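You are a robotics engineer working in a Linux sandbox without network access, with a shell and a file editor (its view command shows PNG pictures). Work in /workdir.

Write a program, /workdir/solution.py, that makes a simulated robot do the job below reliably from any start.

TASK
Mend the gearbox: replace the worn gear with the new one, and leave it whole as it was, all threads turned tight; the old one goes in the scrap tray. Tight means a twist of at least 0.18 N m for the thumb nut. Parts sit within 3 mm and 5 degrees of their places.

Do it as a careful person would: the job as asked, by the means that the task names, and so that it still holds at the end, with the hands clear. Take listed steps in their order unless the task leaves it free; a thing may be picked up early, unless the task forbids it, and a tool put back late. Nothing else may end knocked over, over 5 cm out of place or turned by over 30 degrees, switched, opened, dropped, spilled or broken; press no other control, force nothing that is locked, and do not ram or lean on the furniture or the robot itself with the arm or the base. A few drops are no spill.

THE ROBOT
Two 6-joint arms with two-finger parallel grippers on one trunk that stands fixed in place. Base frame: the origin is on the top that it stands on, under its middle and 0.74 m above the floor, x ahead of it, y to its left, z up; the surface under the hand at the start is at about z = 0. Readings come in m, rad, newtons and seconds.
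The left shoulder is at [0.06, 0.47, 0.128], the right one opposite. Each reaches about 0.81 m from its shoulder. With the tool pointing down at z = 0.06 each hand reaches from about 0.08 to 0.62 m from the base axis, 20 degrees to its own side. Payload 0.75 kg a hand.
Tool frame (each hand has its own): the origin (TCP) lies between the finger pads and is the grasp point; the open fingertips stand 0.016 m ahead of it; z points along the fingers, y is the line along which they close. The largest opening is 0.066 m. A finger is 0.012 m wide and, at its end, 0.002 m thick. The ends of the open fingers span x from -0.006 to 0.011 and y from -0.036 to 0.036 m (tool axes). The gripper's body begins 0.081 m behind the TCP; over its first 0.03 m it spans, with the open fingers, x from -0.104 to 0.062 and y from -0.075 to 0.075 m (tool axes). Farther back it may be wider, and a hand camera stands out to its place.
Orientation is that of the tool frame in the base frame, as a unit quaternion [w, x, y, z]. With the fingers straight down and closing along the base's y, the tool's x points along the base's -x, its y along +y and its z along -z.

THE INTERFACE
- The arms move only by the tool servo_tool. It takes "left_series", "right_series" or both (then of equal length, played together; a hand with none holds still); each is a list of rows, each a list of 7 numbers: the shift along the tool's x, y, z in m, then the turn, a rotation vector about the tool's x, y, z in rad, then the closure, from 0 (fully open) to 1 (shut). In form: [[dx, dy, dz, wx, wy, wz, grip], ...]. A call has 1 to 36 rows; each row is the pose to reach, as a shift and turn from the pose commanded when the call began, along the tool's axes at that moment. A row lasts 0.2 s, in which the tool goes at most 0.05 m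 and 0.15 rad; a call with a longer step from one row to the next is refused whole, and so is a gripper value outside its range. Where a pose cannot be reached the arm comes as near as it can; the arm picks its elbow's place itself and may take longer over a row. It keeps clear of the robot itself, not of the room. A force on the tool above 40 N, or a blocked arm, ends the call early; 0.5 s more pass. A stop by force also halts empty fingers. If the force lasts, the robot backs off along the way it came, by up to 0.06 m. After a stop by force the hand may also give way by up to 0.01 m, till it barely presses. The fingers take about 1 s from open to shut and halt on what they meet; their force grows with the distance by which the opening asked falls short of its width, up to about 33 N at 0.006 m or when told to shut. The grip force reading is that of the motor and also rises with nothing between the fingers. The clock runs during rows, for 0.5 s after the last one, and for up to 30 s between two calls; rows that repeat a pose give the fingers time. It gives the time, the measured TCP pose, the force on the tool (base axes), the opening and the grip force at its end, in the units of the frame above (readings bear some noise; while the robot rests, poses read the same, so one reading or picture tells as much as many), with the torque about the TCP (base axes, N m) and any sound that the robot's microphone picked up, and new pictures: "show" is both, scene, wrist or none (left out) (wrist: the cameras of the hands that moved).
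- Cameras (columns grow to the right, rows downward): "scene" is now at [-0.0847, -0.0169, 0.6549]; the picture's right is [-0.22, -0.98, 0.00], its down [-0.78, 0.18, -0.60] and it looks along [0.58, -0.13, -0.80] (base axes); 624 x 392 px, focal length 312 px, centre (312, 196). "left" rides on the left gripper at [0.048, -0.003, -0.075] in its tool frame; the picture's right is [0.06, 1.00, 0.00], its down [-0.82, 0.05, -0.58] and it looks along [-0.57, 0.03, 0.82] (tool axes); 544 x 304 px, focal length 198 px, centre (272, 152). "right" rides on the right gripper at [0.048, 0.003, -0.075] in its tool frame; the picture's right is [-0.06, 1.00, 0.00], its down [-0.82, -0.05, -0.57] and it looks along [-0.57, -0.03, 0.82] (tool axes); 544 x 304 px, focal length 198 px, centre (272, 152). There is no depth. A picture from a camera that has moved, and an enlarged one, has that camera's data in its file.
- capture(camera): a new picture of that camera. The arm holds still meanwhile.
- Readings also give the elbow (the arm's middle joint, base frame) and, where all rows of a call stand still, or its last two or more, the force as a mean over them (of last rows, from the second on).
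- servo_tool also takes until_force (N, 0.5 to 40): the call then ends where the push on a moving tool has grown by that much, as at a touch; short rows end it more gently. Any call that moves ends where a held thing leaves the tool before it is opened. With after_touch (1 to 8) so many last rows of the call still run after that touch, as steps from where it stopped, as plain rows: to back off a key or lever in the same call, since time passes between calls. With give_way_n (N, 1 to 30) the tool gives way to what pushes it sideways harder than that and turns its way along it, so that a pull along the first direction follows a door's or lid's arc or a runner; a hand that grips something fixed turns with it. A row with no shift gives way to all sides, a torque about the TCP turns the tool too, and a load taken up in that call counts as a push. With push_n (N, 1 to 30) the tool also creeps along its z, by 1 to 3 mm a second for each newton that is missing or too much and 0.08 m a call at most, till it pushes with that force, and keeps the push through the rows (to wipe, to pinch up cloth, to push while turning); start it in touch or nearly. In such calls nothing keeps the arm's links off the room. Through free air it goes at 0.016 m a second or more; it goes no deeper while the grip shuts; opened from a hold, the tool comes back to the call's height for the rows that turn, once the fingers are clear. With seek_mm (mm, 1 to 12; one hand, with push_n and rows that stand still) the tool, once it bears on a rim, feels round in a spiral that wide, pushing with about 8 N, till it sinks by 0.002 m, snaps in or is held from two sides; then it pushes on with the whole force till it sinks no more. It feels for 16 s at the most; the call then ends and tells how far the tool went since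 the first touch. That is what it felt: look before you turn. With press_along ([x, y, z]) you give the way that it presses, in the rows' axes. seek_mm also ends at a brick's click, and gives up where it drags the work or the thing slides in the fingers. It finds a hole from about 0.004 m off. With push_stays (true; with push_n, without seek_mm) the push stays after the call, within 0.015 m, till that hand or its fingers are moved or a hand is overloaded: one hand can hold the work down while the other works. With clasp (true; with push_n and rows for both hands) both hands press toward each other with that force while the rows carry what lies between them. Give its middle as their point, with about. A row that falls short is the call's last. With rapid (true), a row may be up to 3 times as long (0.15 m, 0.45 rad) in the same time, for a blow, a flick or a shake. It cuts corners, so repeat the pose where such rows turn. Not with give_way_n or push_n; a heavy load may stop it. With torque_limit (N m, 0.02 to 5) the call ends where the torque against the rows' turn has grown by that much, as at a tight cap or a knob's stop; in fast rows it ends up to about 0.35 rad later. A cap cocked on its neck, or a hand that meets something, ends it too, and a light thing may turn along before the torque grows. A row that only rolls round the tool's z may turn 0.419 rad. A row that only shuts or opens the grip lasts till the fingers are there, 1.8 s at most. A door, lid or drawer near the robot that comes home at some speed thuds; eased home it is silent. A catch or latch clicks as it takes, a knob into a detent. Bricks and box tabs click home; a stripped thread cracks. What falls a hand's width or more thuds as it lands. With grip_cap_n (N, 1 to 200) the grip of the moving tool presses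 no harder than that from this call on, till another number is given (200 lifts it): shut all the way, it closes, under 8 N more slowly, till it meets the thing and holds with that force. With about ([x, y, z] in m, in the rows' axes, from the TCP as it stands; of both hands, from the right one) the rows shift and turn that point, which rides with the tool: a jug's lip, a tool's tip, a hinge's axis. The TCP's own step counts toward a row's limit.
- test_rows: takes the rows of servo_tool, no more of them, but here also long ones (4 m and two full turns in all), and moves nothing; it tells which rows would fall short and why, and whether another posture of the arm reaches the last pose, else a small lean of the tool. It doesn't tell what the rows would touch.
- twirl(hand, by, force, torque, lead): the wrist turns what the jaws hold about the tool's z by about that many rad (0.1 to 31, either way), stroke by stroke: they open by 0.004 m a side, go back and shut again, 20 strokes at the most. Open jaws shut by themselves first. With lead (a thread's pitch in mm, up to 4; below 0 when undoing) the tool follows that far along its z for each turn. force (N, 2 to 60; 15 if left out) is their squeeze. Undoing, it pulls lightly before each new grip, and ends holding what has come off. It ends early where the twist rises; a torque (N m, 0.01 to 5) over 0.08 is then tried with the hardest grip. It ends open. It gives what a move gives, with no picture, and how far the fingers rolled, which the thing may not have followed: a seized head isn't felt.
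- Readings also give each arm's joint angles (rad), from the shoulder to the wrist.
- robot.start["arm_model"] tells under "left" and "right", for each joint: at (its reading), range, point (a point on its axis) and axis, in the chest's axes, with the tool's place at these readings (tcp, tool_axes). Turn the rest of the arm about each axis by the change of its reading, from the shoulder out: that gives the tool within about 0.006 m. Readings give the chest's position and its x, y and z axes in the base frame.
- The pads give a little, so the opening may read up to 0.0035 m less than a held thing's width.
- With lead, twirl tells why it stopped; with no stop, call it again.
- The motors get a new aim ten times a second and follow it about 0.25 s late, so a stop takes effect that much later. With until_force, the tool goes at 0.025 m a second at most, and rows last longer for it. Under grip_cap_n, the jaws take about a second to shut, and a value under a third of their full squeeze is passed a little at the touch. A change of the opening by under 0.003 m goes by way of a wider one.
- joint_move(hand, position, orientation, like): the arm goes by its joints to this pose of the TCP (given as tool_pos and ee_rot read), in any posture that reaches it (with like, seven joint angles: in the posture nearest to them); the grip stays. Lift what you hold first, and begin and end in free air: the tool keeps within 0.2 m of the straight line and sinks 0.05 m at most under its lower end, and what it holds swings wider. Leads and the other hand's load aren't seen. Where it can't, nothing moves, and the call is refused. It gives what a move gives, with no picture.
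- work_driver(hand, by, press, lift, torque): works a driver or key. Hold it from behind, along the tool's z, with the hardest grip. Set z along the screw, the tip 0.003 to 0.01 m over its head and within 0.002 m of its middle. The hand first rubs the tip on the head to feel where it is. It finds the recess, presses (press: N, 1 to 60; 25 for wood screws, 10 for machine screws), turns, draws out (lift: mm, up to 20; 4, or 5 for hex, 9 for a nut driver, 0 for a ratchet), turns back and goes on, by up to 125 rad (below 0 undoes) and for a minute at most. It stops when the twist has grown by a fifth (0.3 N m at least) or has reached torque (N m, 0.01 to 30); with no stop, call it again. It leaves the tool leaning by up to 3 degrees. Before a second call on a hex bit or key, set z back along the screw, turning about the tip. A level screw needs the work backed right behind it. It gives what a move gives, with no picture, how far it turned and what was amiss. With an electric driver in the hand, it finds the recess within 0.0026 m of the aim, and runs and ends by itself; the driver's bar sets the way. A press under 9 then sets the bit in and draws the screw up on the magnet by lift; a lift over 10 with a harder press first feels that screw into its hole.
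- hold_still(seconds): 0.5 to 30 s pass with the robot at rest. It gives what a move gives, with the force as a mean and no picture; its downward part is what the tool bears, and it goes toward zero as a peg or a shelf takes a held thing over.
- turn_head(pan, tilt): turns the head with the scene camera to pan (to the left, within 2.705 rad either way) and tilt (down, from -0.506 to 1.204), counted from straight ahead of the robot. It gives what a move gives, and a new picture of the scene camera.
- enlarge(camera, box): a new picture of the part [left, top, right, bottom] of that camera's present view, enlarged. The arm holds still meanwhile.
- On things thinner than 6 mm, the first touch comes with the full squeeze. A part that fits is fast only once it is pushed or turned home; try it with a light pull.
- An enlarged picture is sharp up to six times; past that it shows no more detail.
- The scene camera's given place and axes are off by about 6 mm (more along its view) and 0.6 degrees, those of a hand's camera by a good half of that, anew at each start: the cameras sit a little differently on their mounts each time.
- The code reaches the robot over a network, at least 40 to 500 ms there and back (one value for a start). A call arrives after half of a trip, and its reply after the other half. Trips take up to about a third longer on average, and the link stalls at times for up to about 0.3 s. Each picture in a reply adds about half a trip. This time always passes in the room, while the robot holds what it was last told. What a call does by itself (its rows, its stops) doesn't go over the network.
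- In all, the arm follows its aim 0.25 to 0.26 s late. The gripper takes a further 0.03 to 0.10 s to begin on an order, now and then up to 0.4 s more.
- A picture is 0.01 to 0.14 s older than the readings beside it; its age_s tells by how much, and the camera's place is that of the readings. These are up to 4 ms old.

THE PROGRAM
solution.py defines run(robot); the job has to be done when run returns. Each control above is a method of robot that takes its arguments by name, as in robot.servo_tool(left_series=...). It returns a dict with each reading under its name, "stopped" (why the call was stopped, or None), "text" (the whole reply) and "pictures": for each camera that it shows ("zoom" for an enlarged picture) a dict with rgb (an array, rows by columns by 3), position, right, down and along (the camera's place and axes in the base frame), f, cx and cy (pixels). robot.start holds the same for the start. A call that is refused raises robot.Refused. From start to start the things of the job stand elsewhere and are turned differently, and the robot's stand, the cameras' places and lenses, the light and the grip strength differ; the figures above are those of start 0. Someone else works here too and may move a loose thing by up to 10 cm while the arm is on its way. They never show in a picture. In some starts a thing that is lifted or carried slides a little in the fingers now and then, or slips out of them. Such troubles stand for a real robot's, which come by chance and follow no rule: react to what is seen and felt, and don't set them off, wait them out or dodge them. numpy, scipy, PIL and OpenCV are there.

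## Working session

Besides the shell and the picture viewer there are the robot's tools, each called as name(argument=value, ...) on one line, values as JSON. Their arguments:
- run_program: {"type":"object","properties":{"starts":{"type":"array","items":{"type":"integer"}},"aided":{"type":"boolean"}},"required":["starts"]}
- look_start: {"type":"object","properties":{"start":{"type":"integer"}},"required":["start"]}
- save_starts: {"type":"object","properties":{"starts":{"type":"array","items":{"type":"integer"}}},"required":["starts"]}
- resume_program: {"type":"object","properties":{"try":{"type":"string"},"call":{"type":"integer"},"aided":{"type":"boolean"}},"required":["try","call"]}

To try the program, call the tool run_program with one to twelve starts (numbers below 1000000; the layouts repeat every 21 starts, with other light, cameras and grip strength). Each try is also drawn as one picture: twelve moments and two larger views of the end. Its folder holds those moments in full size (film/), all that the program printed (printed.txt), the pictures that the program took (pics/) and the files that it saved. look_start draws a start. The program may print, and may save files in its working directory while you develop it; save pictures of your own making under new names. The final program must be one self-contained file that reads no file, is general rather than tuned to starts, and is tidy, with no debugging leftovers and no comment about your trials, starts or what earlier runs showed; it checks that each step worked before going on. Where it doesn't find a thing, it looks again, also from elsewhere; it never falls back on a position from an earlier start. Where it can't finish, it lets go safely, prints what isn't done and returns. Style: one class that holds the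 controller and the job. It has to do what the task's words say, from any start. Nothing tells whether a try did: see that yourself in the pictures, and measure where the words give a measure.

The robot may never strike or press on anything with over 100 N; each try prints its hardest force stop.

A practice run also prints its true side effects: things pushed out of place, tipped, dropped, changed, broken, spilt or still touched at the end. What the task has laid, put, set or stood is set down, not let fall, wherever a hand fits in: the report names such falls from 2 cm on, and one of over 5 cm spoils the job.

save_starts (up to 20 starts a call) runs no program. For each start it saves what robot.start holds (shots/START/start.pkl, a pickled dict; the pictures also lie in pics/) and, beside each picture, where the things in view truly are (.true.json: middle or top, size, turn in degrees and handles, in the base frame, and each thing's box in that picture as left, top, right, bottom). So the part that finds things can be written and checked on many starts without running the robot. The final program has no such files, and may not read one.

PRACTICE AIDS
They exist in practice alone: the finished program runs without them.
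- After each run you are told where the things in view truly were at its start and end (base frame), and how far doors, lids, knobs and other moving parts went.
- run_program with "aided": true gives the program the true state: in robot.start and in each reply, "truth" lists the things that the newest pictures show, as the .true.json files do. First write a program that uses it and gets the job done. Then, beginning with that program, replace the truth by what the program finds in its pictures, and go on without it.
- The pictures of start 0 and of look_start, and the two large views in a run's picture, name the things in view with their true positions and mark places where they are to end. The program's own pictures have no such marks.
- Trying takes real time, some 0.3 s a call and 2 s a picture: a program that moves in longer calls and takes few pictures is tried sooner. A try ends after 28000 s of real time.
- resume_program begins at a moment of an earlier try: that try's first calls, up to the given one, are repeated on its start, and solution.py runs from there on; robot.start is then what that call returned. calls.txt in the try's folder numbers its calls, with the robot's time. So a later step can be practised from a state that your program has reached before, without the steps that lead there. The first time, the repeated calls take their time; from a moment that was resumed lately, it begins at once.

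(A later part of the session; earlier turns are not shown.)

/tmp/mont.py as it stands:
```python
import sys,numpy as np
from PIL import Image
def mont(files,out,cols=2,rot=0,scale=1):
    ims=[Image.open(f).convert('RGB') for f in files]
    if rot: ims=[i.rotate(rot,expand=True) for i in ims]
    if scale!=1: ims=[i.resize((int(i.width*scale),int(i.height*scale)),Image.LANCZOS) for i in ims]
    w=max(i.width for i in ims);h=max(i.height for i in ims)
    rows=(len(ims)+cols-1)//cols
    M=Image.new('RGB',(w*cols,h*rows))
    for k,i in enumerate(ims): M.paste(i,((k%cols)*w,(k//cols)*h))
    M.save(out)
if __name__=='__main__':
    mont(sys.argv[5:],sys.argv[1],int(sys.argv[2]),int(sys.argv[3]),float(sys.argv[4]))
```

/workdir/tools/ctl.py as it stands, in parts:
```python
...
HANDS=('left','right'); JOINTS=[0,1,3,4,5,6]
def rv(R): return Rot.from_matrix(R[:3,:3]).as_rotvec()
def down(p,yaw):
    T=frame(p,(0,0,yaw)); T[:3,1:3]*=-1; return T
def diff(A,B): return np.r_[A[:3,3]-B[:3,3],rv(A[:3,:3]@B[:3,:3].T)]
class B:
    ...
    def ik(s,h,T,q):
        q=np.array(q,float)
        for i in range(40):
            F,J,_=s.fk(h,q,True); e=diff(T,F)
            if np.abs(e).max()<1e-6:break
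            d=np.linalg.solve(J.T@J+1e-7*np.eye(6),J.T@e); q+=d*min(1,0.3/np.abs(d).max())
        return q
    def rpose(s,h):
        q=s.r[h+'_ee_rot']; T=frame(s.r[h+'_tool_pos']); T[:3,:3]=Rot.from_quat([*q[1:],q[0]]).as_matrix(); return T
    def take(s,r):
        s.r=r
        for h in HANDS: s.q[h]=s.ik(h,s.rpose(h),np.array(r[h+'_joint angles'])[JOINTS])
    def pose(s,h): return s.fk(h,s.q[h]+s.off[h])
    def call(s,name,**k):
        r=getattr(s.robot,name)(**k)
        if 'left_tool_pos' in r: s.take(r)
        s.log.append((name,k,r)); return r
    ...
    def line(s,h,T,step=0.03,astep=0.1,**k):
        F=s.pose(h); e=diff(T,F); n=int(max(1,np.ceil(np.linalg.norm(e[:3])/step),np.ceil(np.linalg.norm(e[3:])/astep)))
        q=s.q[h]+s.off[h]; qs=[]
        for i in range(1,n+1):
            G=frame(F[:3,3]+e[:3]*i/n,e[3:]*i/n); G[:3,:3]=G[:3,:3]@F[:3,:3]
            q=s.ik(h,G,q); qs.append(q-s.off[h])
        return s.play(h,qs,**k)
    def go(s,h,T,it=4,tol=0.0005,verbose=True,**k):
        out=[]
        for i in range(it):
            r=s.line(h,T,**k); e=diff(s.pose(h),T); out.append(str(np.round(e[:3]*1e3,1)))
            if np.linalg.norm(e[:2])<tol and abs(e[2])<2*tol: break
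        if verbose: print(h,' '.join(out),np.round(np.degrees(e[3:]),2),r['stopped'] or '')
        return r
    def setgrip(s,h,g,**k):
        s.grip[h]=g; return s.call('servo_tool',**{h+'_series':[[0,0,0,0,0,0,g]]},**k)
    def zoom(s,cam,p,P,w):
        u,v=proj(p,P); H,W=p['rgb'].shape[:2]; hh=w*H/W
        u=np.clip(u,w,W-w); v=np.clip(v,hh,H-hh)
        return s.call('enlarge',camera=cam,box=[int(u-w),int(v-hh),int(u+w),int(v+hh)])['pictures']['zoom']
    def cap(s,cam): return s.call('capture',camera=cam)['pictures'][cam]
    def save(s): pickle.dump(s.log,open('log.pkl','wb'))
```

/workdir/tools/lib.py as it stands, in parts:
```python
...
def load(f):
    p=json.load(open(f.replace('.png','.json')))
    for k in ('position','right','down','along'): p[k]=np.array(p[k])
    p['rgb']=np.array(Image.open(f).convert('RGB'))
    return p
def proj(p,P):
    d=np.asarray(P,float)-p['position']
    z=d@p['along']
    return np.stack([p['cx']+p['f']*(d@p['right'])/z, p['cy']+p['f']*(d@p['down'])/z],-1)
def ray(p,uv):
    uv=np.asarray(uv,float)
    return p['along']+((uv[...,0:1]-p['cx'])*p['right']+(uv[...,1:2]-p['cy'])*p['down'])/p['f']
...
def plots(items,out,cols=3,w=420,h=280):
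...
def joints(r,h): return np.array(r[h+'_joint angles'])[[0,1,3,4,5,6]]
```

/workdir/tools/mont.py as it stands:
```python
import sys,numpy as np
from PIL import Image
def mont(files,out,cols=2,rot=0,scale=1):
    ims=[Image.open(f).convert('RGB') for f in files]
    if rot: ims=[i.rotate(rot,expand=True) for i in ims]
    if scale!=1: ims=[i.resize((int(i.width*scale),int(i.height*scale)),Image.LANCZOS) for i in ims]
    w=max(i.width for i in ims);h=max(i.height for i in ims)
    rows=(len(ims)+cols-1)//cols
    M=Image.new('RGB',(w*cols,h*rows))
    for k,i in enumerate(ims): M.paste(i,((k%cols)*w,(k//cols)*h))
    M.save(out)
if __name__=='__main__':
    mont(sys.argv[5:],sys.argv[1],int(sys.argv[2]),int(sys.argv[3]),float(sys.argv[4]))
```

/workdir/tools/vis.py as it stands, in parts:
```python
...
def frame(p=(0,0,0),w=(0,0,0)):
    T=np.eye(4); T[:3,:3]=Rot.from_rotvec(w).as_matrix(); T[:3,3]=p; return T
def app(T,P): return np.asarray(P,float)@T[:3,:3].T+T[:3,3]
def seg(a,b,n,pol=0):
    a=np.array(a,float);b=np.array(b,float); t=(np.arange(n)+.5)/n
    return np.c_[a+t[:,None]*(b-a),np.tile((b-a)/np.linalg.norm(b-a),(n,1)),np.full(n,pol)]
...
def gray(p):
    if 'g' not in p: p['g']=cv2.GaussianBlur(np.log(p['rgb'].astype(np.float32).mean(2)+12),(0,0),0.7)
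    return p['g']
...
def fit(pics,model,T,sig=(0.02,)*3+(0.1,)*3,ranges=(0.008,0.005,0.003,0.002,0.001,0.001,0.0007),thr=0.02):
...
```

```bash
cd /workdir; cat > /tmp/an3.py <<'E'
import sys; sys.path.insert(0,'tools')
from lib import *
exec(open('tools/vis.py').read()); exec(open('tools/ctl.py').read())
class R0: pass
M=np.vstack([seg((-.064,-.029,.058),(.064,-.029,.058),40,1),seg((.064,-.029,.058),(.064,.029,.058),20,1),seg((.064,.029,.058),(-.064,.029,.058),40,1),seg((-.064,.029,.058),(-.064,.019,.058),6,1),seg((-.064,-.019,.058),(-.064,-.029,.058),6,1)])
for S,c in ((0,(.389,.049)),(101,(.389,.049)),(202,(.354,.014))):
    L=pickle.load(open(f'runs/008_start{S}/log.pkl','rb')); rb=R0(); rb.start=pickle.load(open(f'runs/008_start{S}/start.pkl','rb')); b=B(rb)
    T0=frame([*c,0],[0,0,np.radians(135)]); T=T0; out=[]
    print('start',S)
    first=True
    for i,(n,k,r) in enumerate(L):
        if 'left_tool_pos' in r: b.take(r)
        if n=='capture':
            if first: first=False; continue
            p=r['pictures']['left']; z=L[i+1][2]['pictures']['zoom']
            T,info=fit([p],M,T,ranges=(.02,.015,.01,.006,.004,.002,.001))
            T,info=fit([p,z],M,T)
            d=np.linalg.inv(T0)@T
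            C=np.eye(4); C[:3,:3]=np.c_[p['right'],p['down'],p['along']]; C[:3,3]=p['position']
            cam=np.linalg.inv(b.rpose('left'))@C
            print(np.round(app(d,[0,0,.066])*1e3-[0,0,66],1),np.round(np.degrees(rv(d)),2),round(info['share'],2),round(info['rms'],2),'q',np.round(b.q['left'],3),'cam',np.round(cam[:3,3]*1e3,1))
            out.append((T,C,b.q['left'].copy(),b.r))
    pickle.dump(out,open(f'/tmp/fit{S}.pkl','wb'))
E
python3 /tmp/an3.py
```

```text
start 0
[-3.3 -6.1 -5.6] [ 0.45 -0.49  1.55] 0.99 0.16 q [0.911 0.594 1.039 0.001 1.502 0.123] cam [ 48.1  -2.5 -75.2]
[-1.9 -6.7 -5.3] [0.37 0.   1.4 ] 0.9 0.31 q [0.922 0.528 1.118 0.001 1.499 0.143] cam [ 48.4  -2.1 -74.6]
[-3.2 -6.5 -6. ] [ 0.12 -0.48  1.55] 0.93 0.17 q [0.908 0.58  1.069 0.003 1.51  0.128] cam [ 48.1  -1.9 -75.1]
[-3.9 -6.5 -6. ] [ 0.23 -0.32  1.61] 0.98 0.18 q [ 0.887  0.588  1.09  -0.004  1.461  0.101] cam [ 47.8  -2.2 -74.8]
[-3.3 -6.  -5.4] [ 0.35 -0.64  1.53] 1.0 0.18 q [ 0.913  0.602  1.005 -0.003  1.53   0.125] cam [ 48.3  -2.  -75. ]
[-3.5 -6.6 -6.1] [ 0.17 -0.55  1.57] 0.93 0.24 q [0.912 0.537 1.132 0.002 1.472 0.126] cam [ 48.   -2.4 -74.8]
[-3.4 -6.4 -6.1] [ 0.24 -0.43  1.56] 0.94 0.16 q [0.912 0.58  1.069 0.004 1.491 0.125] cam [ 48.   -1.9 -74.9]
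[-1.8 -6.5 -5.2] [0.35 0.04 1.39] 0.94 0.29 q [ 0.922  0.548  1.103 -0.003  1.49   0.135] cam [ 47.9  -1.9 -75.3]
[-3.7 -6.2 -6. ] [ 0.3  -0.37  1.56] 0.97 0.33 q [ 0.913  0.586  1.04  -0.003  1.516  0.126] cam [ 47.6  -2.  -74.8]
[-3.9 -6.2 -5.9] [ 0.21 -0.43  1.54] 1.0 0.18 q [ 0.888  0.603  1.011 -0.     1.524  0.105] cam [ 48.2  -2.2 -75. ]
[-4.4 -3.5 -6. ] [ 0.22 -0.26  1.57] 0.99 0.17 q [ 0.897  0.589  1.043  0.002  1.509 -0.29 ] cam [ 48.3  -2.2 -74.8]
[-4.3 -2.6 -2.7] [1.76 0.24 1.84] 0.81 0.22 q [ 0.884  0.603  1.028 -0.001  1.512 -0.707] cam [ 48.7  -2.7 -74.8]
[-1.5 -5.3 -1.1] [-1.63 -4.54  3.04] 0.7 0.37 q [ 0.928  0.598  1.034 -0.005  1.513  0.539] cam [ 47.6  -2.4 -75.1]
[-1.5 -4.7  1.9] [-0.04 -7.88  5.65] 0.6 0.37 q [ 0.938  0.624  0.993 -0.     1.529  0.954] cam [ 47.7  -2.4 -74.9]
[ 2.  -2.6  2.5] [-2.   -0.47  0.99] 0.64 0.31 q [0.945 0.656 0.932 0.001 1.553 1.366] cam [ 47.3  -2.3 -74.8]
[ 4.8 -8.4 -1.5] [11.29 -0.5   1.62] 0.92 0.2 q [0.914 0.586 1.046 0.002 1.509 0.123] cam [ 48.3  -2.1 -74.9]
start 101
[-0.6  3.3 -2.8] [ 2.89 -0.07 -1.84] 0.98 0.24 q [ 0.914  0.591  1.051 -0.005  1.499  0.133] cam [ 48.5  -3.4 -74.7]
[ 0.7  4.7 -2.3] [ 3.26  0.69 -2.05] 0.88 0.34 q [ 0.922  0.528  1.12  -0.002  1.492  0.134] cam [ 48.2  -3.7 -74.7]
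[-0.7  2.9 -3. ] [ 5.21 -0.59 -1.77] 0.93 0.22 q [0.91  0.582 1.058 0.001 1.504 0.123] cam [ 48.2  -3.3 -74.6]
[-0.5  2.9 -2.5] [ 2.43  0.35 -1.68] 0.95 0.28 q [ 0.888  0.591  1.082 -0.004  1.47   0.104] cam [ 48.2  -3.6 -74.8]
[-0.5  3.5 -2.5] [ 2.96 -0.07 -1.95] 0.99 0.28 q [0.914 0.593 1.03  0.002 1.511 0.127] cam [ 48.5  -3.4 -75.2]
[ 0.9  3.2 -2.4] [ 6.93 -0.65 -1.72] 0.88 0.26 q [0.913 0.54  1.126 0.003 1.481 0.128] cam [ 48.7  -3.7 -74.6]
[-0.6  3.7 -2.6] [ 2.9   0.12 -1.9 ] 0.98 0.27 q [ 0.916  0.582  1.065 -0.002  1.496  0.13 ] cam [ 48.   -3.4 -75.2]
[ 0.3  4.2 -2.3] [ 3.17  0.56 -2.  ] 0.91 0.33 q [0.92  0.549 1.106 0.002 1.487 0.133] cam [ 48.2  -3.5 -74.9]
[-0.5  3.2 -2.7] [ 5.01 -0.6  -1.81] 0.92 0.22 q [0.911 0.584 1.049 0.003 1.514 0.122] cam [ 48.4  -3.5 -74.7]
[-0.5  3.4 -2.4] [ 2.52  0.2  -1.89] 1.0 0.31 q [ 0.889  0.596  1.021 -0.004  1.518  0.107] cam [ 48.4  -3.3 -74.9]
[-1.1  5.2 -2.7] [ 1.81  0.27 -1.81] 1.0 0.23 q [ 0.897  0.586  1.05  -0.001  1.504 -0.287] cam [ 48.   -3.6 -74.6]
[-1.1  4.3 -1.1] [ 6.19  0.9  -1.49] 0.85 0.23 q [ 0.884  0.602  1.027 -0.006  1.514 -0.705] cam [ 47.5  -3.7 -74.9]
[ 0.   2.8 -2.5] [ 3.1  -0.87 -1.61] 0.97 0.26 q [ 0.929  0.598  1.034 -0.002  1.513  0.538] cam [ 48.6  -3.6 -74.9]
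[ 1.1  4.2 -0.8] [ 0.6  -2.63 -0.6 ] 0.67 0.35 q [ 0.936  0.619  0.996 -0.     1.528  0.955] cam [ 48.5  -3.  -74.5]
[1.3 7.7 3.9] [ 0.29  1.6  -3.06] 0.67 0.3 q [0.944 0.651 0.941 0.003 1.546 1.36 ] cam [ 48.7  -2.8 -74.7]
[-0.8  3.3 -2.6] [ 3.98 -0.29 -1.82] 0.95 0.22 q [ 0.914  0.581  1.063 -0.004  1.496  0.125] cam [ 48.1  -3.4 -75.1]
start 202
[2.8 4.5 0.3] [ 7.05 -1.43  0.88] 1.0 0.24 q [1.003 0.631 0.987 0.001 1.522 0.218] cam [ 46.9  -3.  -75.2]
[5.3 6.7 3.6] [ 6.39 -3.33  1.26] 0.79 0.35 q [1.019 0.57  1.048 0.001 1.521 0.232] cam [ 47.4  -2.9 -74.5]
[3.5 5.1 0.2] [ 6.95 -1.35  0.85] 1.0 0.3 q [ 1.005  0.619  0.993 -0.003  1.529  0.218] cam [ 47.3  -2.8 -75. ]
[1.8 3.7 1. ] [ 6.78 -1.2   1.25] 0.95 0.28 q [0.979 0.62  1.029 0.007 1.486 0.192] cam [ 47.1  -3.1 -74.7]
[3.3 4.9 0.1] [ 8.62 -2.28  0.99] 0.95 0.33 q [1.006 0.639 0.955 0.003 1.548 0.219] cam [ 47.2  -3.5 -75.1]
[4.8 4.6 0.1] [ 8.22 -1.27  1.1 ] 0.91 0.32 q [1.011 0.571 1.075 0.003 1.494 0.224] cam [ 47.1  -3.  -74.6]
[ 3.5  4.5 -0.1] [ 6.93 -1.51  0.91] 0.97 0.34 q [ 1.009  0.625  0.995 -0.001  1.524  0.222] cam [ 47.4  -2.9 -74.9]
[4.9 4.7 2.1] [10.79 -4.56  1.85] 0.74 0.42 q [1.017 0.587 1.035 0.001 1.521 0.23 ] cam [ 47.3  -3.1 -74.7]
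[3.3 4.8 0.1] [ 6.91 -1.43  0.72] 0.9 0.39 q [ 1.006  0.626  0.974 -0.     1.538  0.219] cam [ 47.   -2.7 -74.9]
[1.6 5.3 0.7] [ 6.78 -1.98  0.77] 0.92 0.21 q [ 0.984  0.633  0.947 -0.007  1.561  0.197] cam [ 47.4  -2.5 -75. ]
[3.5 7.2 0.4] [ 4.52 -1.85  0.88] 0.95 0.16 q [ 0.991  0.62   0.99   0.001  1.525 -0.193] cam [ 47.3  -2.6 -74.8]
[4.8 6.6 1.6] [ 9.   -0.66  1.41] 0.83 0.3 q [ 0.978  0.646  0.941 -0.002  1.557 -0.611] cam [ 47.7  -2.4 -74.7]
[2.9 3.2 1. ] [ 7.43 -3.05  1.52] 0.93 0.4 q [ 1.022  0.646  0.955 -0.003  1.551  0.632] cam [ 47.3  -3.1 -75. ]
[3.7 4.6 1.6] [ 2.83 -4.28  2.13] 0.68 0.35 q [1.03  0.672 0.9   0.    1.575 1.045] cam [ 47.6  -3.1 -74.8]
[2.4 7.4 7.9] [ 4.13 -0.07 -0.39] 0.62 0.3 q [1.034 0.708 0.841 0.005 1.593 1.452] cam [ 47.9  -3.4 -74.7]
[3.6 4.9 0.3] [ 6.9  -1.4   0.83] 0.95 0.34 q [ 1.008  0.625  0.986 -0.006  1.533  0.222] cam [ 47.6  -3.  -74.9]
```

```bash
cd /workdir; cat > /tmp/an4.py <<'E'
import sys; sys.path.insert(0,'tools')
from lib import *
exec(open('tools/vis.py').read()); exec(open('tools/ctl.py').read())
class R0: pass
D={}
for S in (0,101,202):
    L=pickle.load(open(f'runs/008_start{S}/log.pkl','rb')); rb=R0(); rb.start=pickle.load(open(f'runs/008_start{S}/start.pkl','rb')); b=B(rb)
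    T=b.rpose('left'); qc=[];qm=[];qj=[];nr=[]
    for i,(n,k,r) in enumerate(L):
        if n=='servo_tool':
            b.take(r); row=k['left_series'][-1]; T=T@frame(row[:3],row[3:6])
            qc.append(b.ik('left',T,b.q['left'])); qm.append(b.q['left'].copy()); qj.append(joints(r,'left')); nr.append(len(k['left_series']))
    D[S]=[np.array(x) for x in (qc,qm,qj,nr)]
it=[]
for j in range(6):
    s=[];s2=[];s3=[]
    for S in D:
        qc,qm,qj,nr=D[S]
        dc=np.clip(np.diff(qc[:,j])*1e3,-50,50); lead0=(qc[1:,j]-qm[:-1,j])*1e3; dm=np.diff(qm[:,j])*1e3; dj=np.diff(qj[:,j])*1e3
        m=np.abs(lead0)<(40 if j in(1,2) else 20)
        s.append((lead0[m],dm[m],0)); s2.append((lead0[m],dj[m],0))
    it+=[(f'j{j} pose-based: move vs (new cmd - old meas)',s),(f'j{j} joint readings',s2)]
plots(it,'pics/a.png',4,400,300)
E
python3 /tmp/an4.py
```

```text
(no output)
```

View /workdir/pics/a.png

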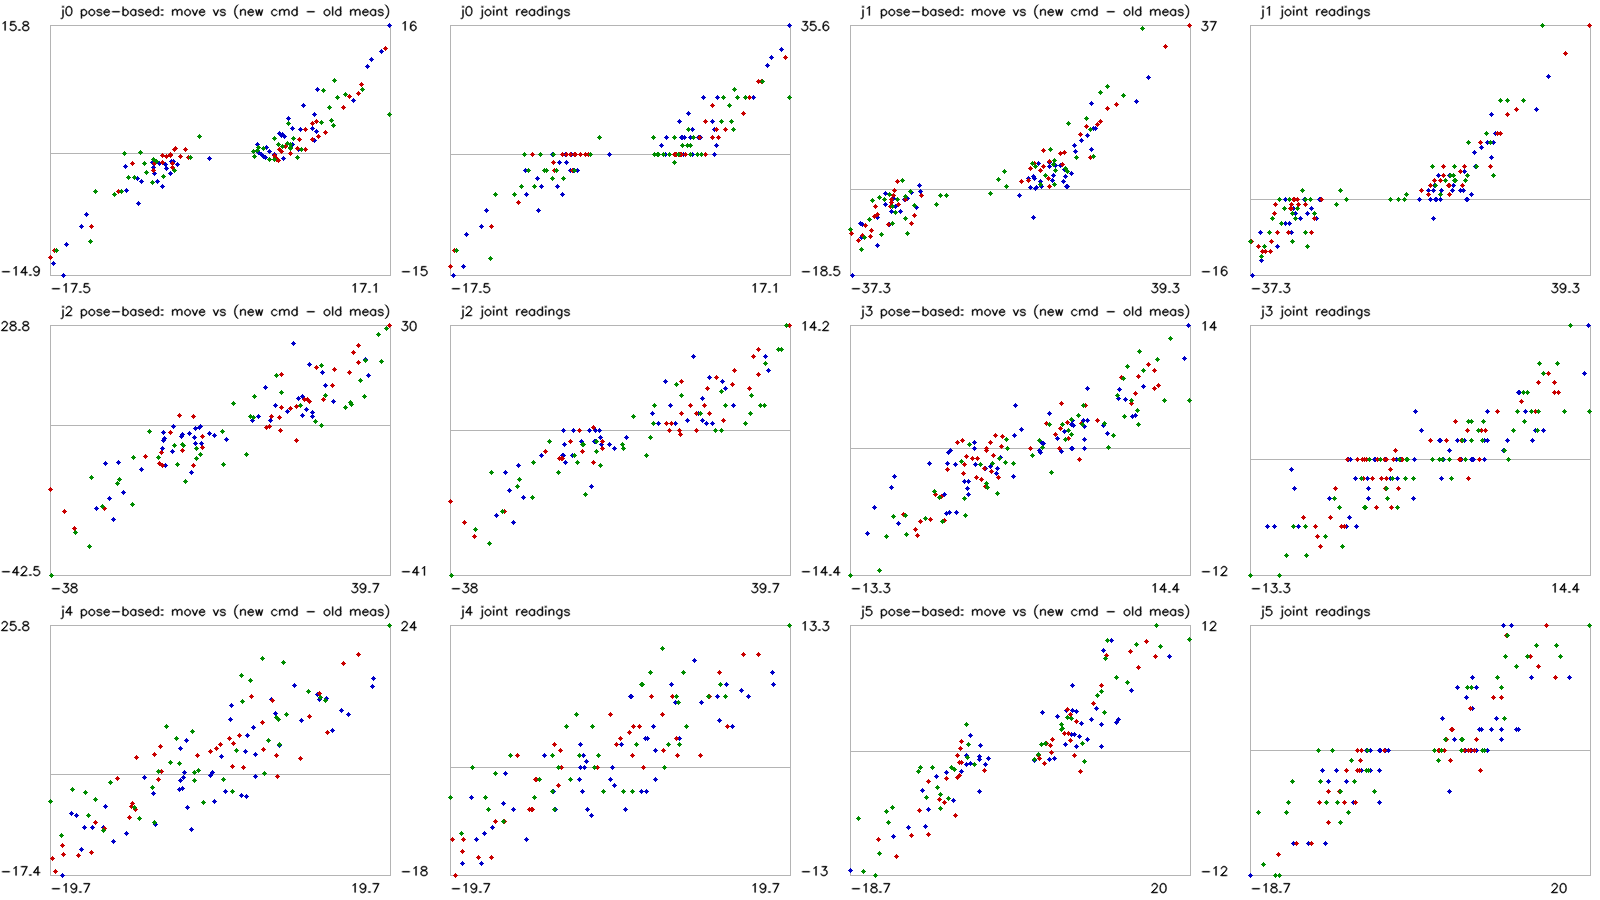

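```bash
cd /workdir; cat > /tmp/an5.py <<'E'
import sys; sys.path.insert(0,'tools')
from lib import *
exec(open('tools/vis.py').read()); exec(open('tools/ctl.py').read())
class R0: pass
ims=[]
for S in (0,101,202):
    L=pickle.load(open(f'runs/008_start{S}/log.pkl','rb'))
    z=L[2][2]['pictures']['zoom']; print({k:v for k,v in z.items() if k!='rgb'})
    im=np.clip(255*(z['rgb']/255.*1.5)**0.6,0,255).astype(np.uint8)
    ims.append(np.hstack([cv2.resize(im[70:250,10:170],None,fx=2.5,fy=2.5),cv2.resize(im[70:250,380:540],None,fx=2.5,fy=2.5)]))
Image.fromarray(np.vstack(ims[:2])).save('pics/a.png')
E
python3 /tmp/an5.py
```

```text
{'position': array([0.3405, 0.0943, 0.2324]), 'right': array([0.6641, 0.7477, 0.0044]), 'down': array([ 0.6144, -0.549 ,  0.5667]), 'along': array([ 0.4261, -0.3737, -0.8239]), 'f': 527.8, 'cx': 272.0, 'cy': 218.7, 'age_s': 0.09}
{'position': array([0.3401, 0.0947, 0.2314]), 'right': array([0.66  , 0.7512, 0.0065]), 'down': array([ 0.6178, -0.5476,  0.5644]), 'along': array([ 0.4275, -0.3685, -0.8255]), 'f': 527.8, 'cx': 272.0, 'cy': 218.7, 'age_s': 0.069}
{'position': array([0.3072, 0.0599, 0.2307]), 'right': array([0.6614, 0.7501, 0.0055]), 'down': array([ 0.6142, -0.5458,  0.5699]), 'along': array([ 0.4305, -0.3736, -0.8217]), 'f': 527.8, 'cx': 272.0, 'cy': 218.7, 'age_s': 0.121}
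```

View /workdir/pics/a.png

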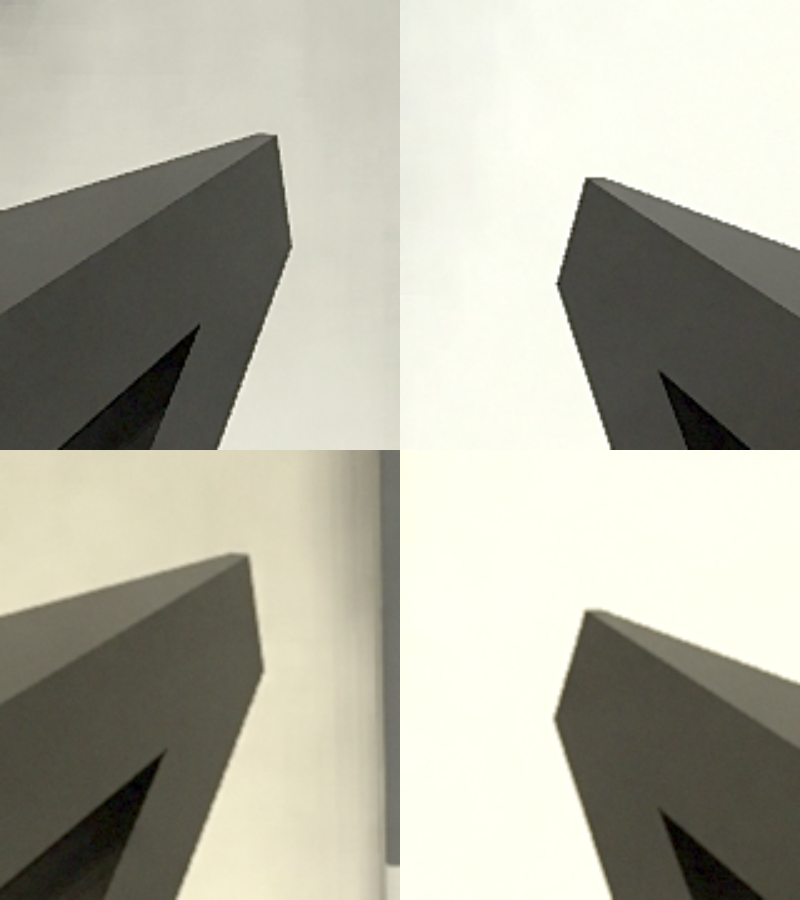

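```bash
cd /workdir; cat > /tmp/an5.py <<'E'
import sys,glob; sys.path.insert(0,'tools')
from lib import *
exec(open('tools/vis.py').read()); exec(open('tools/ctl.py').read())
class R0: pass
L=pickle.load(open(f'runs/008_start0/log.pkl','rb')); rb=R0(); rb.start=pickle.load(open(f'runs/008_start0/start.pkl','rb')); b=B(rb); b.take(L[0][2])
z=L[2][2]['pictures']['zoom']; T=b.rpose('left'); Ti=np.linalg.inv(T)
c=app(Ti,z['position']); print(c)
l=lambda x,y:(10+x/2.5,70+y/2.5); r=lambda x,y:(380+(x-400)/2.5,70+y/2.5)
P={'A':(l(276.5,135.5),r(586,178)),'B':(l(291.5,246),r(557,284)),'H':(l(200,323),r(659,370))}
for k,(a,bb) in P.items():
    da=Ti[:3,:3]@ray(z,a); db=Ti[:3,:3]@ray(z,bb)
    s=0.066/(db[1]/db[2]-da[1]/da[2]); pa=c+da/da[2]*s; pb=c+db/db[2]*s
    print(k,pa*1e3,pb*1e3)
dy=0
def ony(uv,y):
    d=Ti[:3,:3]@ray(z,uv); return c+d*(y-c[1])/d[1]
E
python3 /tmp/an5.py
```

```text
[ 0.0475 -0.0019 -0.0748]
A [  1.5959 -29.0934  20.1086] [ 1.8077 36.9066 20.1086]
B [ -8.3747 -28.9499  20.2189] [-8.1302 37.0501 20.2189]
H [ -1.7665 -29.3605  -1.6236] [-1.6403 36.6395 -1.6236]
```

```bash
cd /workdir; cat >> /tmp/an5.py <<'E'
c=c+np.array([3.27,-3.97,-4.16])*1e-3
for k,uv,y in (('A',l(276.5,135.5),-1),('B',l(291.5,246),-1),('Cl',l(217,449),-1),('Cr',r(611,449),1),('El',l(0,313),-1),('Er',r(799,318),1)): print(k,ony(uv,y*.033)*1e3)
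E_=ony(l(0,313),-.033); A_=ony(l(276.5,135.5),-.033); n=np.cross(E_-A_,[0,1,0])
for k,uv in (('D0',l(260,133)),('D1',l(0,211)),('D0r',r(603,178)),('D1r',r(799,250))):
    d=Ti[:3,:3]@ray(z,uv); print(k,(c+d*((A_-c)@n)/(d@n))*1e3)
E
python3 /tmp/an5.py | tail -10
```

```text
A [  4.9729 -33.      15.7275]
B [ -5.27   -33.      16.3399]
Cl [ -7.8211 -33.      -7.4235]
Cr [-7.9285 33.     -2.3347]
El [ 17.777  -33.     -29.9326]
Er [ 13.6174  33.     -17.8257]
D0 [  4.7821 -34.4655  16.4078]
D1 [ 12.7686 -41.3191 -12.0726]
D0r [ 4.5658 34.8072 17.179 ]
D1r [10.645  39.6463 -4.4997]
```

```bash
cd /workdir; cat > tools/fing.py <<'E'
def finger_model(gap=0.066,x0=0.0):
    out=[]
    for s in (1,-1):
        y=gap/2
        pts=np.array([(.0127,y+.0083,-.012),(.0050,y+.0016,.016),(.005,y,.016),(-.005,y,.016),(-.0079,y,-.005)])*[1,s,1]+[x0,0,0]
        out+=[seg(pts[0],pts[1],20,s),seg(pts[2],pts[3],12,s),seg(pts[3],pts[4],16,s)]
    return np.vstack(out)
def search(p,T,M,shifts,cap=0.15):
    g=gray(p)
    gx=cv2.Sobel(cv2.GaussianBlur(g,(0,0),1.0),cv2.CV_32F,1,0)/8; gy=cv2.Sobel(cv2.GaussianBlur(g,(0,0),1.0),cv2.CV_32F,0,1)/8
    X=app(T,M[:,:3]); uv=proj(p,X); t=proj(p,X+1e-4*M[:,3:6]@T[:3,:3].T)-uv; t/=np.linalg.norm(t,axis=1)[:,None]+1e-12
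    q=(proj(p,X[None]+(shifts@T[:3,:3].T)[:,None])-.5).astype(np.float32)
    d=-t[:,1]*cv2.remap(gx,q[...,0],q[...,1],cv2.INTER_LINEAR)+t[:,0]*cv2.remap(gy,q[...,0],q[...,1],cv2.INTER_LINEAR)
    d=np.where(M[:,6]==0,np.abs(d),d*M[:,6]); sc=np.clip(d,-cap,cap).mean(1)
    return T@frame(shifts[np.argmax(sc)]),sc.max()
def grid(rx,ry,rz,st):
    return np.stack(np.meshgrid(*[np.arange(-r,r+1e-9,st) for r in (rx,ry,rz)]),-1).reshape(-1,3)
E
cat > /tmp/an6.py <<'E'
import sys,glob; sys.path.insert(0,'tools')
from lib import *
for f in ('vis','ctl','fing'): exec(open(f'tools/{f}.py').read())
class R0: pass
M=finger_model(); out=[]
for f in sorted(glob.glob('shots/*/start.pkl'))+['runs/008_start101/start.pkl','runs/008_start202/start.pkl']:
    rb=R0(); rb.start=pickle.load(open(f,'rb')); b=B(rb)
    for h in HANDS:
        p=rb.start['pictures'][h]; T0=b.rpose(h)
        T,sc=search(p,T0,M,grid(.012,.012,.012,.001))
        T,info=fit([p],M,T,sig=(.01,)*3+(.006,)*3,ranges=(.002,.001,.001))
        d=np.linalg.inv(T0)@T; cam=app(np.linalg.inv(T),p['position'])
        print(f[:10],h[0],np.round(d[:3,3]*1e3,1),np.round(np.degrees(rv(d)),2),round(float(sc),3),round(info['share'],2),np.round(cam*1e3,1))
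        if info['share']>.7: out.append(np.r_[d[:3,3],cam]*1e3)
print(np.mean(out,0),np.std(out,0),len(out))
E
python3 /tmp/an6.py
```

```text
shots/0/st l [-3.2  4.   4.5] [-0.02 -0.   -0.13] 0.125 0.95 [ 50.7  -5.9 -79.2]
shots/0/st r [5.1 0.9 2.5] [0.02 0.11 0.02] 0.1 0.76 [ 43.7   1.5 -77.9]
shots/1/st l [ 4.   0.3 -4.3] [-0.19  0.11  0.29] 0.122 0.9 [ 43.6  -2.5 -70.5]
shots/1/st r [ 5.8 -4.6 -1.6] [ 0.16  0.13 -0.14] 0.116 0.85 [ 42.8   7.1 -73.7]
shots/10/s l [ 9.2 -2.3 -1.1] [-0.16  0.1   0.19] 0.134 0.84 [ 38.9   0.4 -73.5]
shots/10/s r [ 5.8 -1.2 -3.8] [ 0.14  0.09 -0.15] 0.111 0.81 [ 42.9   3.6 -71.5]
shots/11/s l [ 4.4  1.5 -5.1] [-0.04  0.19  0.04] 0.137 1.0 [ 43.1  -3.7 -69.6]
shots/11/s r [ 3.2 -1.1 -2. ] [ 0.15  0.09 -0.15] 0.137 0.99 [ 45.4   3.7 -73.2]
shots/12/s l [ 3.3  2.5 -0.5] [-0.05  0.14  0.  ] 0.124 0.77 [ 44.7  -4.5 -74.1]
shots/12/s r [6.6 1.7 1.7] [ 0.17  0.09 -0.12] 0.113 0.81 [ 41.9   0.6 -76.9]
shots/13/s l [ 3.2 -1.3 -3.2] [ 0.15  0.16 -0.28] 0.147 1.0 [ 44.6  -0.9 -71.7]
shots/13/s r [ 5.7  0.6 -1.4] [ 0.25  0.06 -0.42] 0.118 0.92 [ 43.2   2.2 -73.9]
shots/14/s l [ 5.3 -3.7  2. ] [-0.01  0.12 -0.  ] 0.135 0.95 [ 43.   -0.1 -77.1]
shots/14/s r [ 7.6  2.  -9.5] [-0.02  0.27  0.03] 0.125 0.93 [ 40.4   1.4 -65.8]
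shots/15/s l [ 4.8 -1.6  1.8] [ 0.03  0.16 -0.09] 0.149 1.0 [ 42.4  -1.2 -76.5]
shots/15/s r [ 2.  -0.1  3.3] [ 0.08  0.07 -0.07] 0.123 0.78 [ 46.5   3.3 -78.6]
shots/17/s l [ 3.6 -2.2  1.2] [-0.09  0.1   0.17] 0.124 0.78 [ 44.6  -1.7 -76.2]
shots/17/s r [ 2.1  2.5 -5.2] [ 0.17  0.13 -0.3 ] 0.126 0.96 [ 45.5   1.1 -70.4]
shots/18/s l [ 3.9  3.  -1.8] [-0.19  0.14  0.2 ] 0.132 0.93 [ 43.5  -5.8 -73.1]
shots/18/s r [ 3.9 -0.  -3.3] [ 0.25  0.11 -0.43] 0.121 0.88 [ 44.9   3.1 -72.1]
shots/19/s l [ 1.  -0.5  2.1] [ 0.01  0.08 -0.07] 0.139 0.97 [ 47.2  -3.1 -76.7]
shots/19/s r [ 7.   0.1 -3. ] [0.01 0.17 0.02] 0.107 0.8 [ 40.9   3.3 -72.3]
shots/2/st l [-0.8  6.1  0.3] [-0.11  0.02 -0.04] 0.146 1.0 [ 48.2  -8.  -75.1]
shots/2/st r [ 3.5 -1.7 -3.6] [ 0.19  0.15 -0.2 ] 0.134 0.93 [ 44.9   3.8 -71.4]
shots/3/st l [ 8.7 -3.3 -2.6] [ 0.09  0.18 -0.17] 0.129 0.92 [ 40.3   0.9 -72.1]
shots/3/st r [ 3.9 -0.2 -6.4] [ 0.12  0.12 -0.13] 0.097 0.75 [ 44.1   2.5 -68.8]
shots/5/st l [ 3.9 -1.  -0.6] [-0.03  0.14 -0.04] 0.128 0.85 [ 44.6  -1.  -74.1]
shots/5/st r [4.1 1.6 1.1] [ 0.06  0.11 -0.05] 0.102 0.79 [ 43.7   0.9 -76.5]
shots/6/st l [-0.1  2.6  1.8] [-0.27  0.09  0.3 ] 0.132 0.93 [ 47.9  -4.6 -76.8]
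shots/6/st r [-1.4  0.5  1.2] [ 0.18  0.04 -0.19] 0.104 0.77 [ 50.    2.1 -76.3]
shots/8/st l [ 2.8 -2.4  2.5] [-0.04  0.16  0.06] 0.15 0.99 [ 45.9  -0.5 -77.4]
shots/8/st r [ 3.3  1.2 -4.9] [ 0.05  0.1  -0.1 ] 0.138 0.8 [ 44.2   1.3 -70.5]
shots/9/st l [ 6.8 -1.1 -6.5] [0.04 0.09 0.02] 0.124 0.86 [ 40.6  -1.3 -68.5]
shots/9/st r [-0.2  0.3  2.3] [0.   0.02 0.02] 0.103 0.62 [ 48.8   2.5 -77.6]
runs/008_s l [0.6 1.7 1.3] [-0.2   0.14  0.23] 0.137 1.0 [ 48.   -4.6 -76.1]
runs/008_s r [ 3.3 -5.  -1.2] [ 0.16  0.13 -0.1 ] 0.11 0.84 [ 44.4   7.7 -73.8]
runs/008_s l [-1.1 -1.5  1.8] [-0.04  0.06 -0.02] 0.15 1.0 [ 48.7  -1.9 -76.9]
runs/008_s r [3.8 0.1 0.1] [ 0.11  0.12 -0.12] 0.118 0.86 [ 44.5   3.4 -75.2]
[  3.6642  -0.0633  -1.1452  44.4467   0.0726 -73.8882] [2.718  2.3275 3.1586 2.6431 3.5111 3.106 ] 37
```

```bash
cd /workdir; cat > tools/dev.py <<'E'
inv=np.linalg.inv
def box_edges(x0,x1,y0,y1,z0,z1,eye,step=0.003,pol=1,bottom=True):
    """visible edges; silhouette edges carry polarity (pol=1: box darker than ground)"""
    out=[]; c=[(x0,y0),(x1,y0),(x1,y1),(x0,y1)]; see=[eye[1]<y0,eye[0]>x1,eye[1]>y1,eye[0]<x0]
    for i in range(4):
        a,b=c[i],c[(i+1)%4]; n=int(np.hypot(a[0]-b[0],a[1]-b[1])/step)
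        out.append(seg((*a,z1),(*b,z1),n,0 if see[i] else pol))
        if see[i] and bottom: out.append(seg((*a,z0),(*b,z0),n,pol))
        if see[i]!=see[i-1]: out.append(seg((*a,z0),(*a,z1),max(2,int((z1-z0)/step)),pol*(-1 if see[i] else 1)))
    return np.vstack(out)
def closed_model(eye):
    M=box_edges(-.064,.064,-.029,.029,.012,.058,eye)
    return M[~((M[:,0]<-.0635)&(np.abs(M[:,1])<.02))]
class D(B):
    BAND=np.array([3.5,12,5.5,1.0,0.5,3.5])*1e-3
    def __init__(s,robot,state=None):
        st=pickle.load(open(state,'rb')) if state else None
        s.start=st['start'] if st else robot.start
        super().__init__(robot,s.start)
        s.E={h:np.eye(4) for h in HANDS}; s.mount={h:np.eye(4) for h in HANDS}; s.mem={}
        if st: s.E,s.mount,s.mem,s.grip,s.slack=st['E'],st['mount'],st['mem'],st['grip'],st['slack']
    def dump(s): pickle.dump(dict(start=s.start,E=s.E,mount=s.mount,mem=s.mem,grip=s.grip,slack=s.slack),open('state.pkl','wb')); s.save()
    def w(s,h='left'): return s.E[h]@s.pose(h)
    def wgo(s,T,h='left',**k): return s.go(h,inv(s.E[h])@T,**k)
    def wline(s,T,h='left',**k): return s.line(h,inv(s.E[h])@T,**k)
    def fix(s,h,p):
        if h=='scene': return p
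        F=s.rpose(h); X=s.E[h]@F@s.mount[h]@inv(F); p=dict(p); p['position']=app(X,p['position'])
        for k in ('right','down','along'): p[k]=X[:3,:3]@p[k]
        return p
    def look(s,h='left',P=None,w=None):
        p=s.fix(h,s.cap(h))
        return [p] if P is None else [p,s.fix(h,s.zoom(h,p,P,w))]
    def calib(s,h='left'):
        z=s.call('enlarge',camera=h,box=[170,70,374,184])['pictures']['zoom']; T0=s.rpose(h); M=finger_model(.0668,.003)
        T,sc=search(z,T0,M,grid(.012,.012,.012,.001))
        T,info=fit([z],M,T,sig=(.01,)*3+(.006,)*3,ranges=(.002,.001,.001,.0005))
        s.mount[h]=inv(T)@T0; print('mount',s.mount[h][:3,3]*1e3,info['share'])
    def locate(s,G,model,first=False,P=(0.01,0,.05),w=170):
        pics=s.look('left',app(G,P),w); T=G
        if first: T,_=search(pics[0],G,model(app(inv(G),pics[0]['position'])),grid(.02,.02,.008,.002))
        T,info=fit(pics[:1],model,T,ranges=(.006,.004,.003,.002,.001)); T,info=fit(pics,model,T,ranges=(.002,.001,.001,.0007))
        d=inv(G)@T; print('seen',np.round(app(d,[0,0,.066])*1e3-[0,0,66],1),np.round(np.degrees(rv(d)),2),round(info['share'],2),round(info['rms'],2))
        s.E['left']=G@inv(T)@s.E['left']
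    def show(s,tag=''):
        r=s.r; G=s.mem['G']; d=inv(G)@s.w()
        print(tag,'t',r['time_s'],'tcp',np.round(d[:3,3]*1e3,1),'rot',np.round(np.degrees(rv(d@frame(w=(np.pi,0,0)))),1),'F',r['left_ft_force'],'Tq',r['left_torque'],'gap',r['left_finger_gap'],r['left_grip_force'],r['stopped'])
        ex=[l for l in r['text'].split('\n') if not l.startswith(('left_','right_','chest','head','time_s','left joints'))]
        if ex: print('   ',ex)
E
cat > mk.sh <<'E'
cat tools/vis.py tools/ctl.py tools/fing.py tools/dev.py - > solution.py
E
sh mk.sh <<'E'
def run(robot):
    b=D(robot)
    T={t['name']:t for t in robot.start['truth'] if 'centre' in t}
    n=np.array(T['thumb nut']['centre']); G=b.mem['G']=frame([n[0],n[1],0],[0,0,np.radians(135)])
    b.wgo(G@down([.02,0,.16],0),it=1); b.calib()
    b.locate(G,closed_model,True)
    b.wgo(G@down([.02,0,.125],0),it=2); b.locate(G,closed_model)
    b.wgo(G@down([0,0,.10],0),it=3); b.locate(G,closed_model)
    b.grip['left']=0.4
    b.wgo(G@down([0,0,.078],0),it=4); b.show('at nut'); b.look('left',app(G,[0,0,.07]),60)
    b.dump()
    for i in range(4):
        r=b.call('twirl',hand='left',by=-12,force=25,lead=-1.0); b.show('twirl')
        b.look('left',app(G,[0,0,.07]),60)
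        if r['left_finger_gap']<0.028: break
    b.dump()
E
```

```text
(no output)
```

run_program(starts=[0], aided=true)

```text
start 0: the program ran to its end; ended at 281 s after 29 calls; force stops 0; side effects: none; picture: runs/009_start0/film.png
truly, at the start (base frame, m): gear middle [0.204, 0.034, 0.013], turned -172.0 degrees; gear cover middle [0.389, 0.049, 0.035], turned 135.0 degrees; thumb nut middle [0.389, 0.049, 0.066], turned 135.0 degrees; scrap tray top [0.541, -0.136, 0.004], turned 118.0 degrees; paper cup middle [0.279, -0.039, 0.056], turned 120.0 degrees; leaflet middle [0.202, -0.226, 0.133], turned 136.0 degrees; drive housing middle [0.418, 0.02, 0.036], turned 135.0 degrees; scrap tray middle [0.541, -0.136, 0.014], turned 118.0 degrees
truly, at the end (base frame, m): gear middle [0.204, 0.034, 0.013], turned -172.0 degrees; gear cover middle [0.388, 0.048, 0.035], turned 136.0 degrees; thumb nut middle [0.387, 0.048, 0.072], turned 100.0 degrees; scrap tray top [0.541, -0.136, 0.004], turned 118.0 degrees; drive housing middle [0.417, 0.019, 0.036], turned 136.0 degrees; paper cup middle [0.279, -0.039, 0.056], turned 120.0 degrees; leaflet middle [0.202, -0.226, 0.133], turned 136.0 degrees; scrap tray middle [0.541, -0.136, 0.014], turned 118.0 degrees
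left [-0.2 -0.2 -3.5] [0.7  0.2  0.33] 
mount [ 6.4413 -4.0609 -5.5016] 0.9340659340659341
seen [3.6 0.2 0.7] [-6.92  1.5   1.47] 0.91 0.41
left [-0.6 -0.6 -1.6] [0.7 0.8 0.8] [-0.11 -0.32  0.36] 
seen [-1.  -2.1 -1.6] [ 6.92 -2.93  0.09] 0.88 0.26
left [0.7 0.5 1.2] [-0.2 -1.1  1. ] [ 0.6  0.3 -1. ] [ 0.14  0.09 -0.07] 
seen [-0.4 -0.   0.1] [ 0.2   0.58 -0.3 ] 1.0 0.07
left [ 1.   0.2 -0.9] [-0.2  0.1  0.4] [-0.06  0.05 -0.39] 
at nut t 9.6 tcp [ 0.2  0.1 78.4] rot [ 0.1  0.  -0.4] F [1.1, -1.9, -0.6] Tq [0.03, -0.02, 0.03] gap 0.0399 0.0 None
twirl t 81.5 tcp [ 3.4 -3.4 76.4] rot [  1.1   0.3 137.5] F [1.7, -1.1, 0.8] Tq [0.01, 0.04, -0.04] gap 0.0661 0.0 None
    ['fingers rolled: -11.868', 'strokes: 5']
twirl t 158.3 tcp [ 1.2 -1.2 79.2] rot [  0.3   0.5 106.1] F [1.0, -2.5, 0.7] Tq [0.03, 0.05, -0.02] gap 0.0661 0.0 None
    ['fingers rolled: -12.008', 'strokes: 5']
twirl t 219.1 tcp [ 1.9  0.  78.7] rot [-0.2  0.1 71.7] F [0.6, -0.6, 0.7] Tq [0.02, 0.05, 0.01] gap 0.0386 0.1 None
    ['fingers rolled: -12.008', 'strokes: 5']
twirl t 280.4 tcp [ 3.7  3.6 84.9] rot [-0.4 -1.2 25.8] F [1.4, -0.4, 0.6] Tq [0.0, 0.03, 0.01] gap 0.0395 0.1 it turns too hard, or the strokes slip, at about 0.52 N m
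    ['fingers rolled: -7.871', 'strokes: 6', 'stopped: it turns too hard, or the strokes slip, at about 0.52 N m']
```

```bash
cd /workdir; python3 tools/mont.py pics/a.png 3 0 0.8 $(ls runs/009_start0/pics/*.png | tail -n 10 | grep zoom) runs/009_start0/pics/$(ls runs/009_start0/pics | grep left.png | tail -1)
```

```text
(no output)
```

View /workdir/pics/a.png

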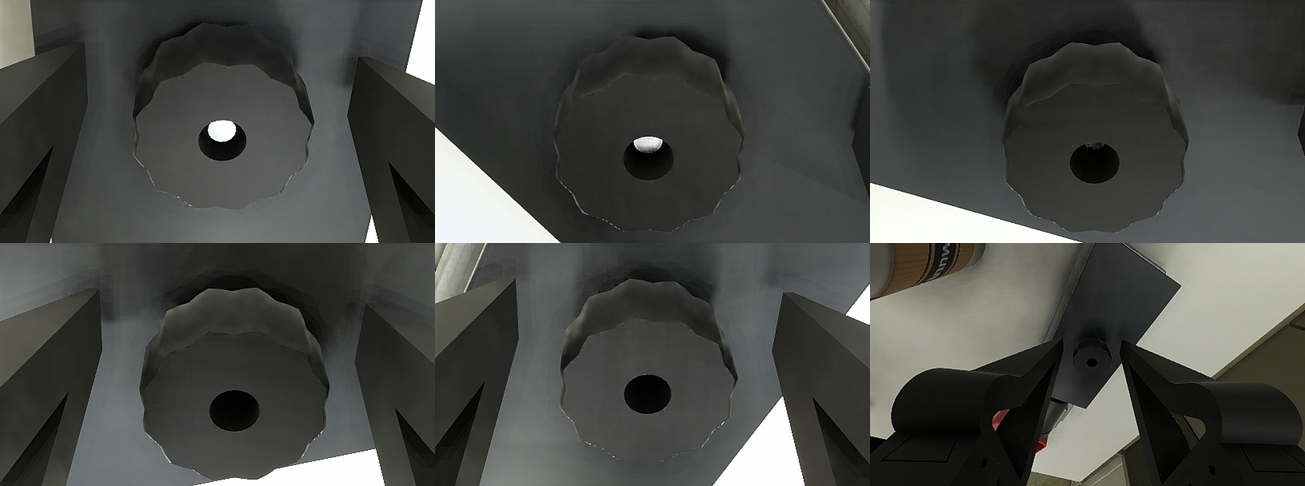

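View /workdir/runs/009_start0/film.png

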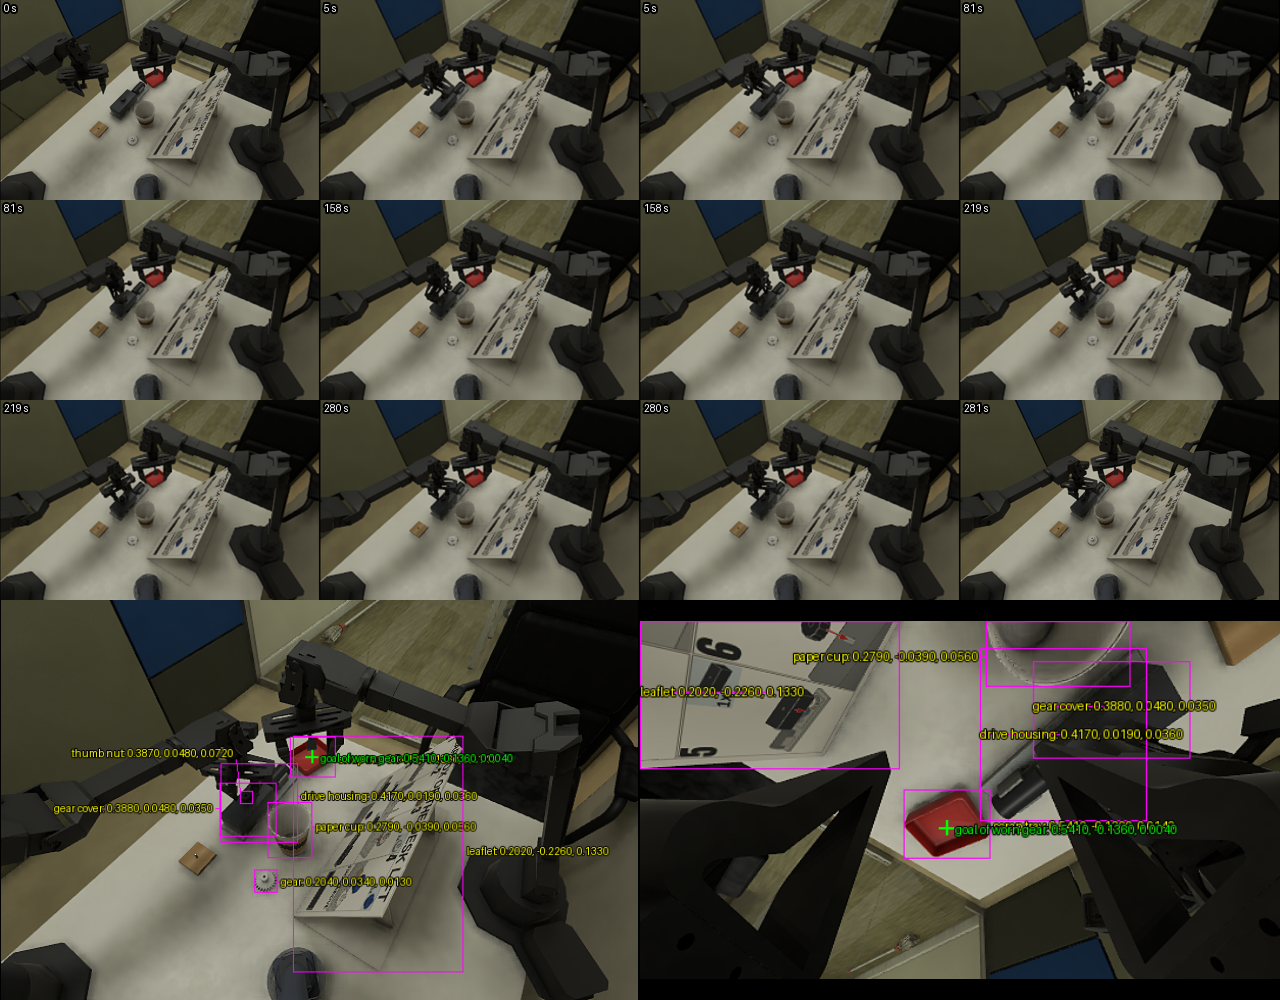

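```bash
cd /workdir; tail -5 runs/009_start0/calls.txt; sh mk.sh <<'E'
def run(robot):
    b=D(robot,'/workdir/runs/009_start0/state.pkl'); G=b.mem['G']; b.show('resumed')
    def nut():
        for t in b.r.get('truth',[]):
            if t['name'] in('thumb nut',): print('   ',t)
    b.grip['left']=0.4
    b.wgo(G@down([0,0,.083],0),it=3,show='wrist'); b.show('at'); nut()
    b.setgrip('left',1.0,grip_cap_n=25,show='wrist'); b.show('shut'); nut()
    for i in range(5):
        b.call('servo_tool',left_series=[[0,0,-0.003,0,0,0,1.0]]*3,show='wrist'); b.show('pull'); nut()
    b.dump()
E
```

```text
25 219.2 s capture
26 219.3 s enlarge
27 280.4 s twirl
28 280.4 s capture
29 280.5 s enlarge
```

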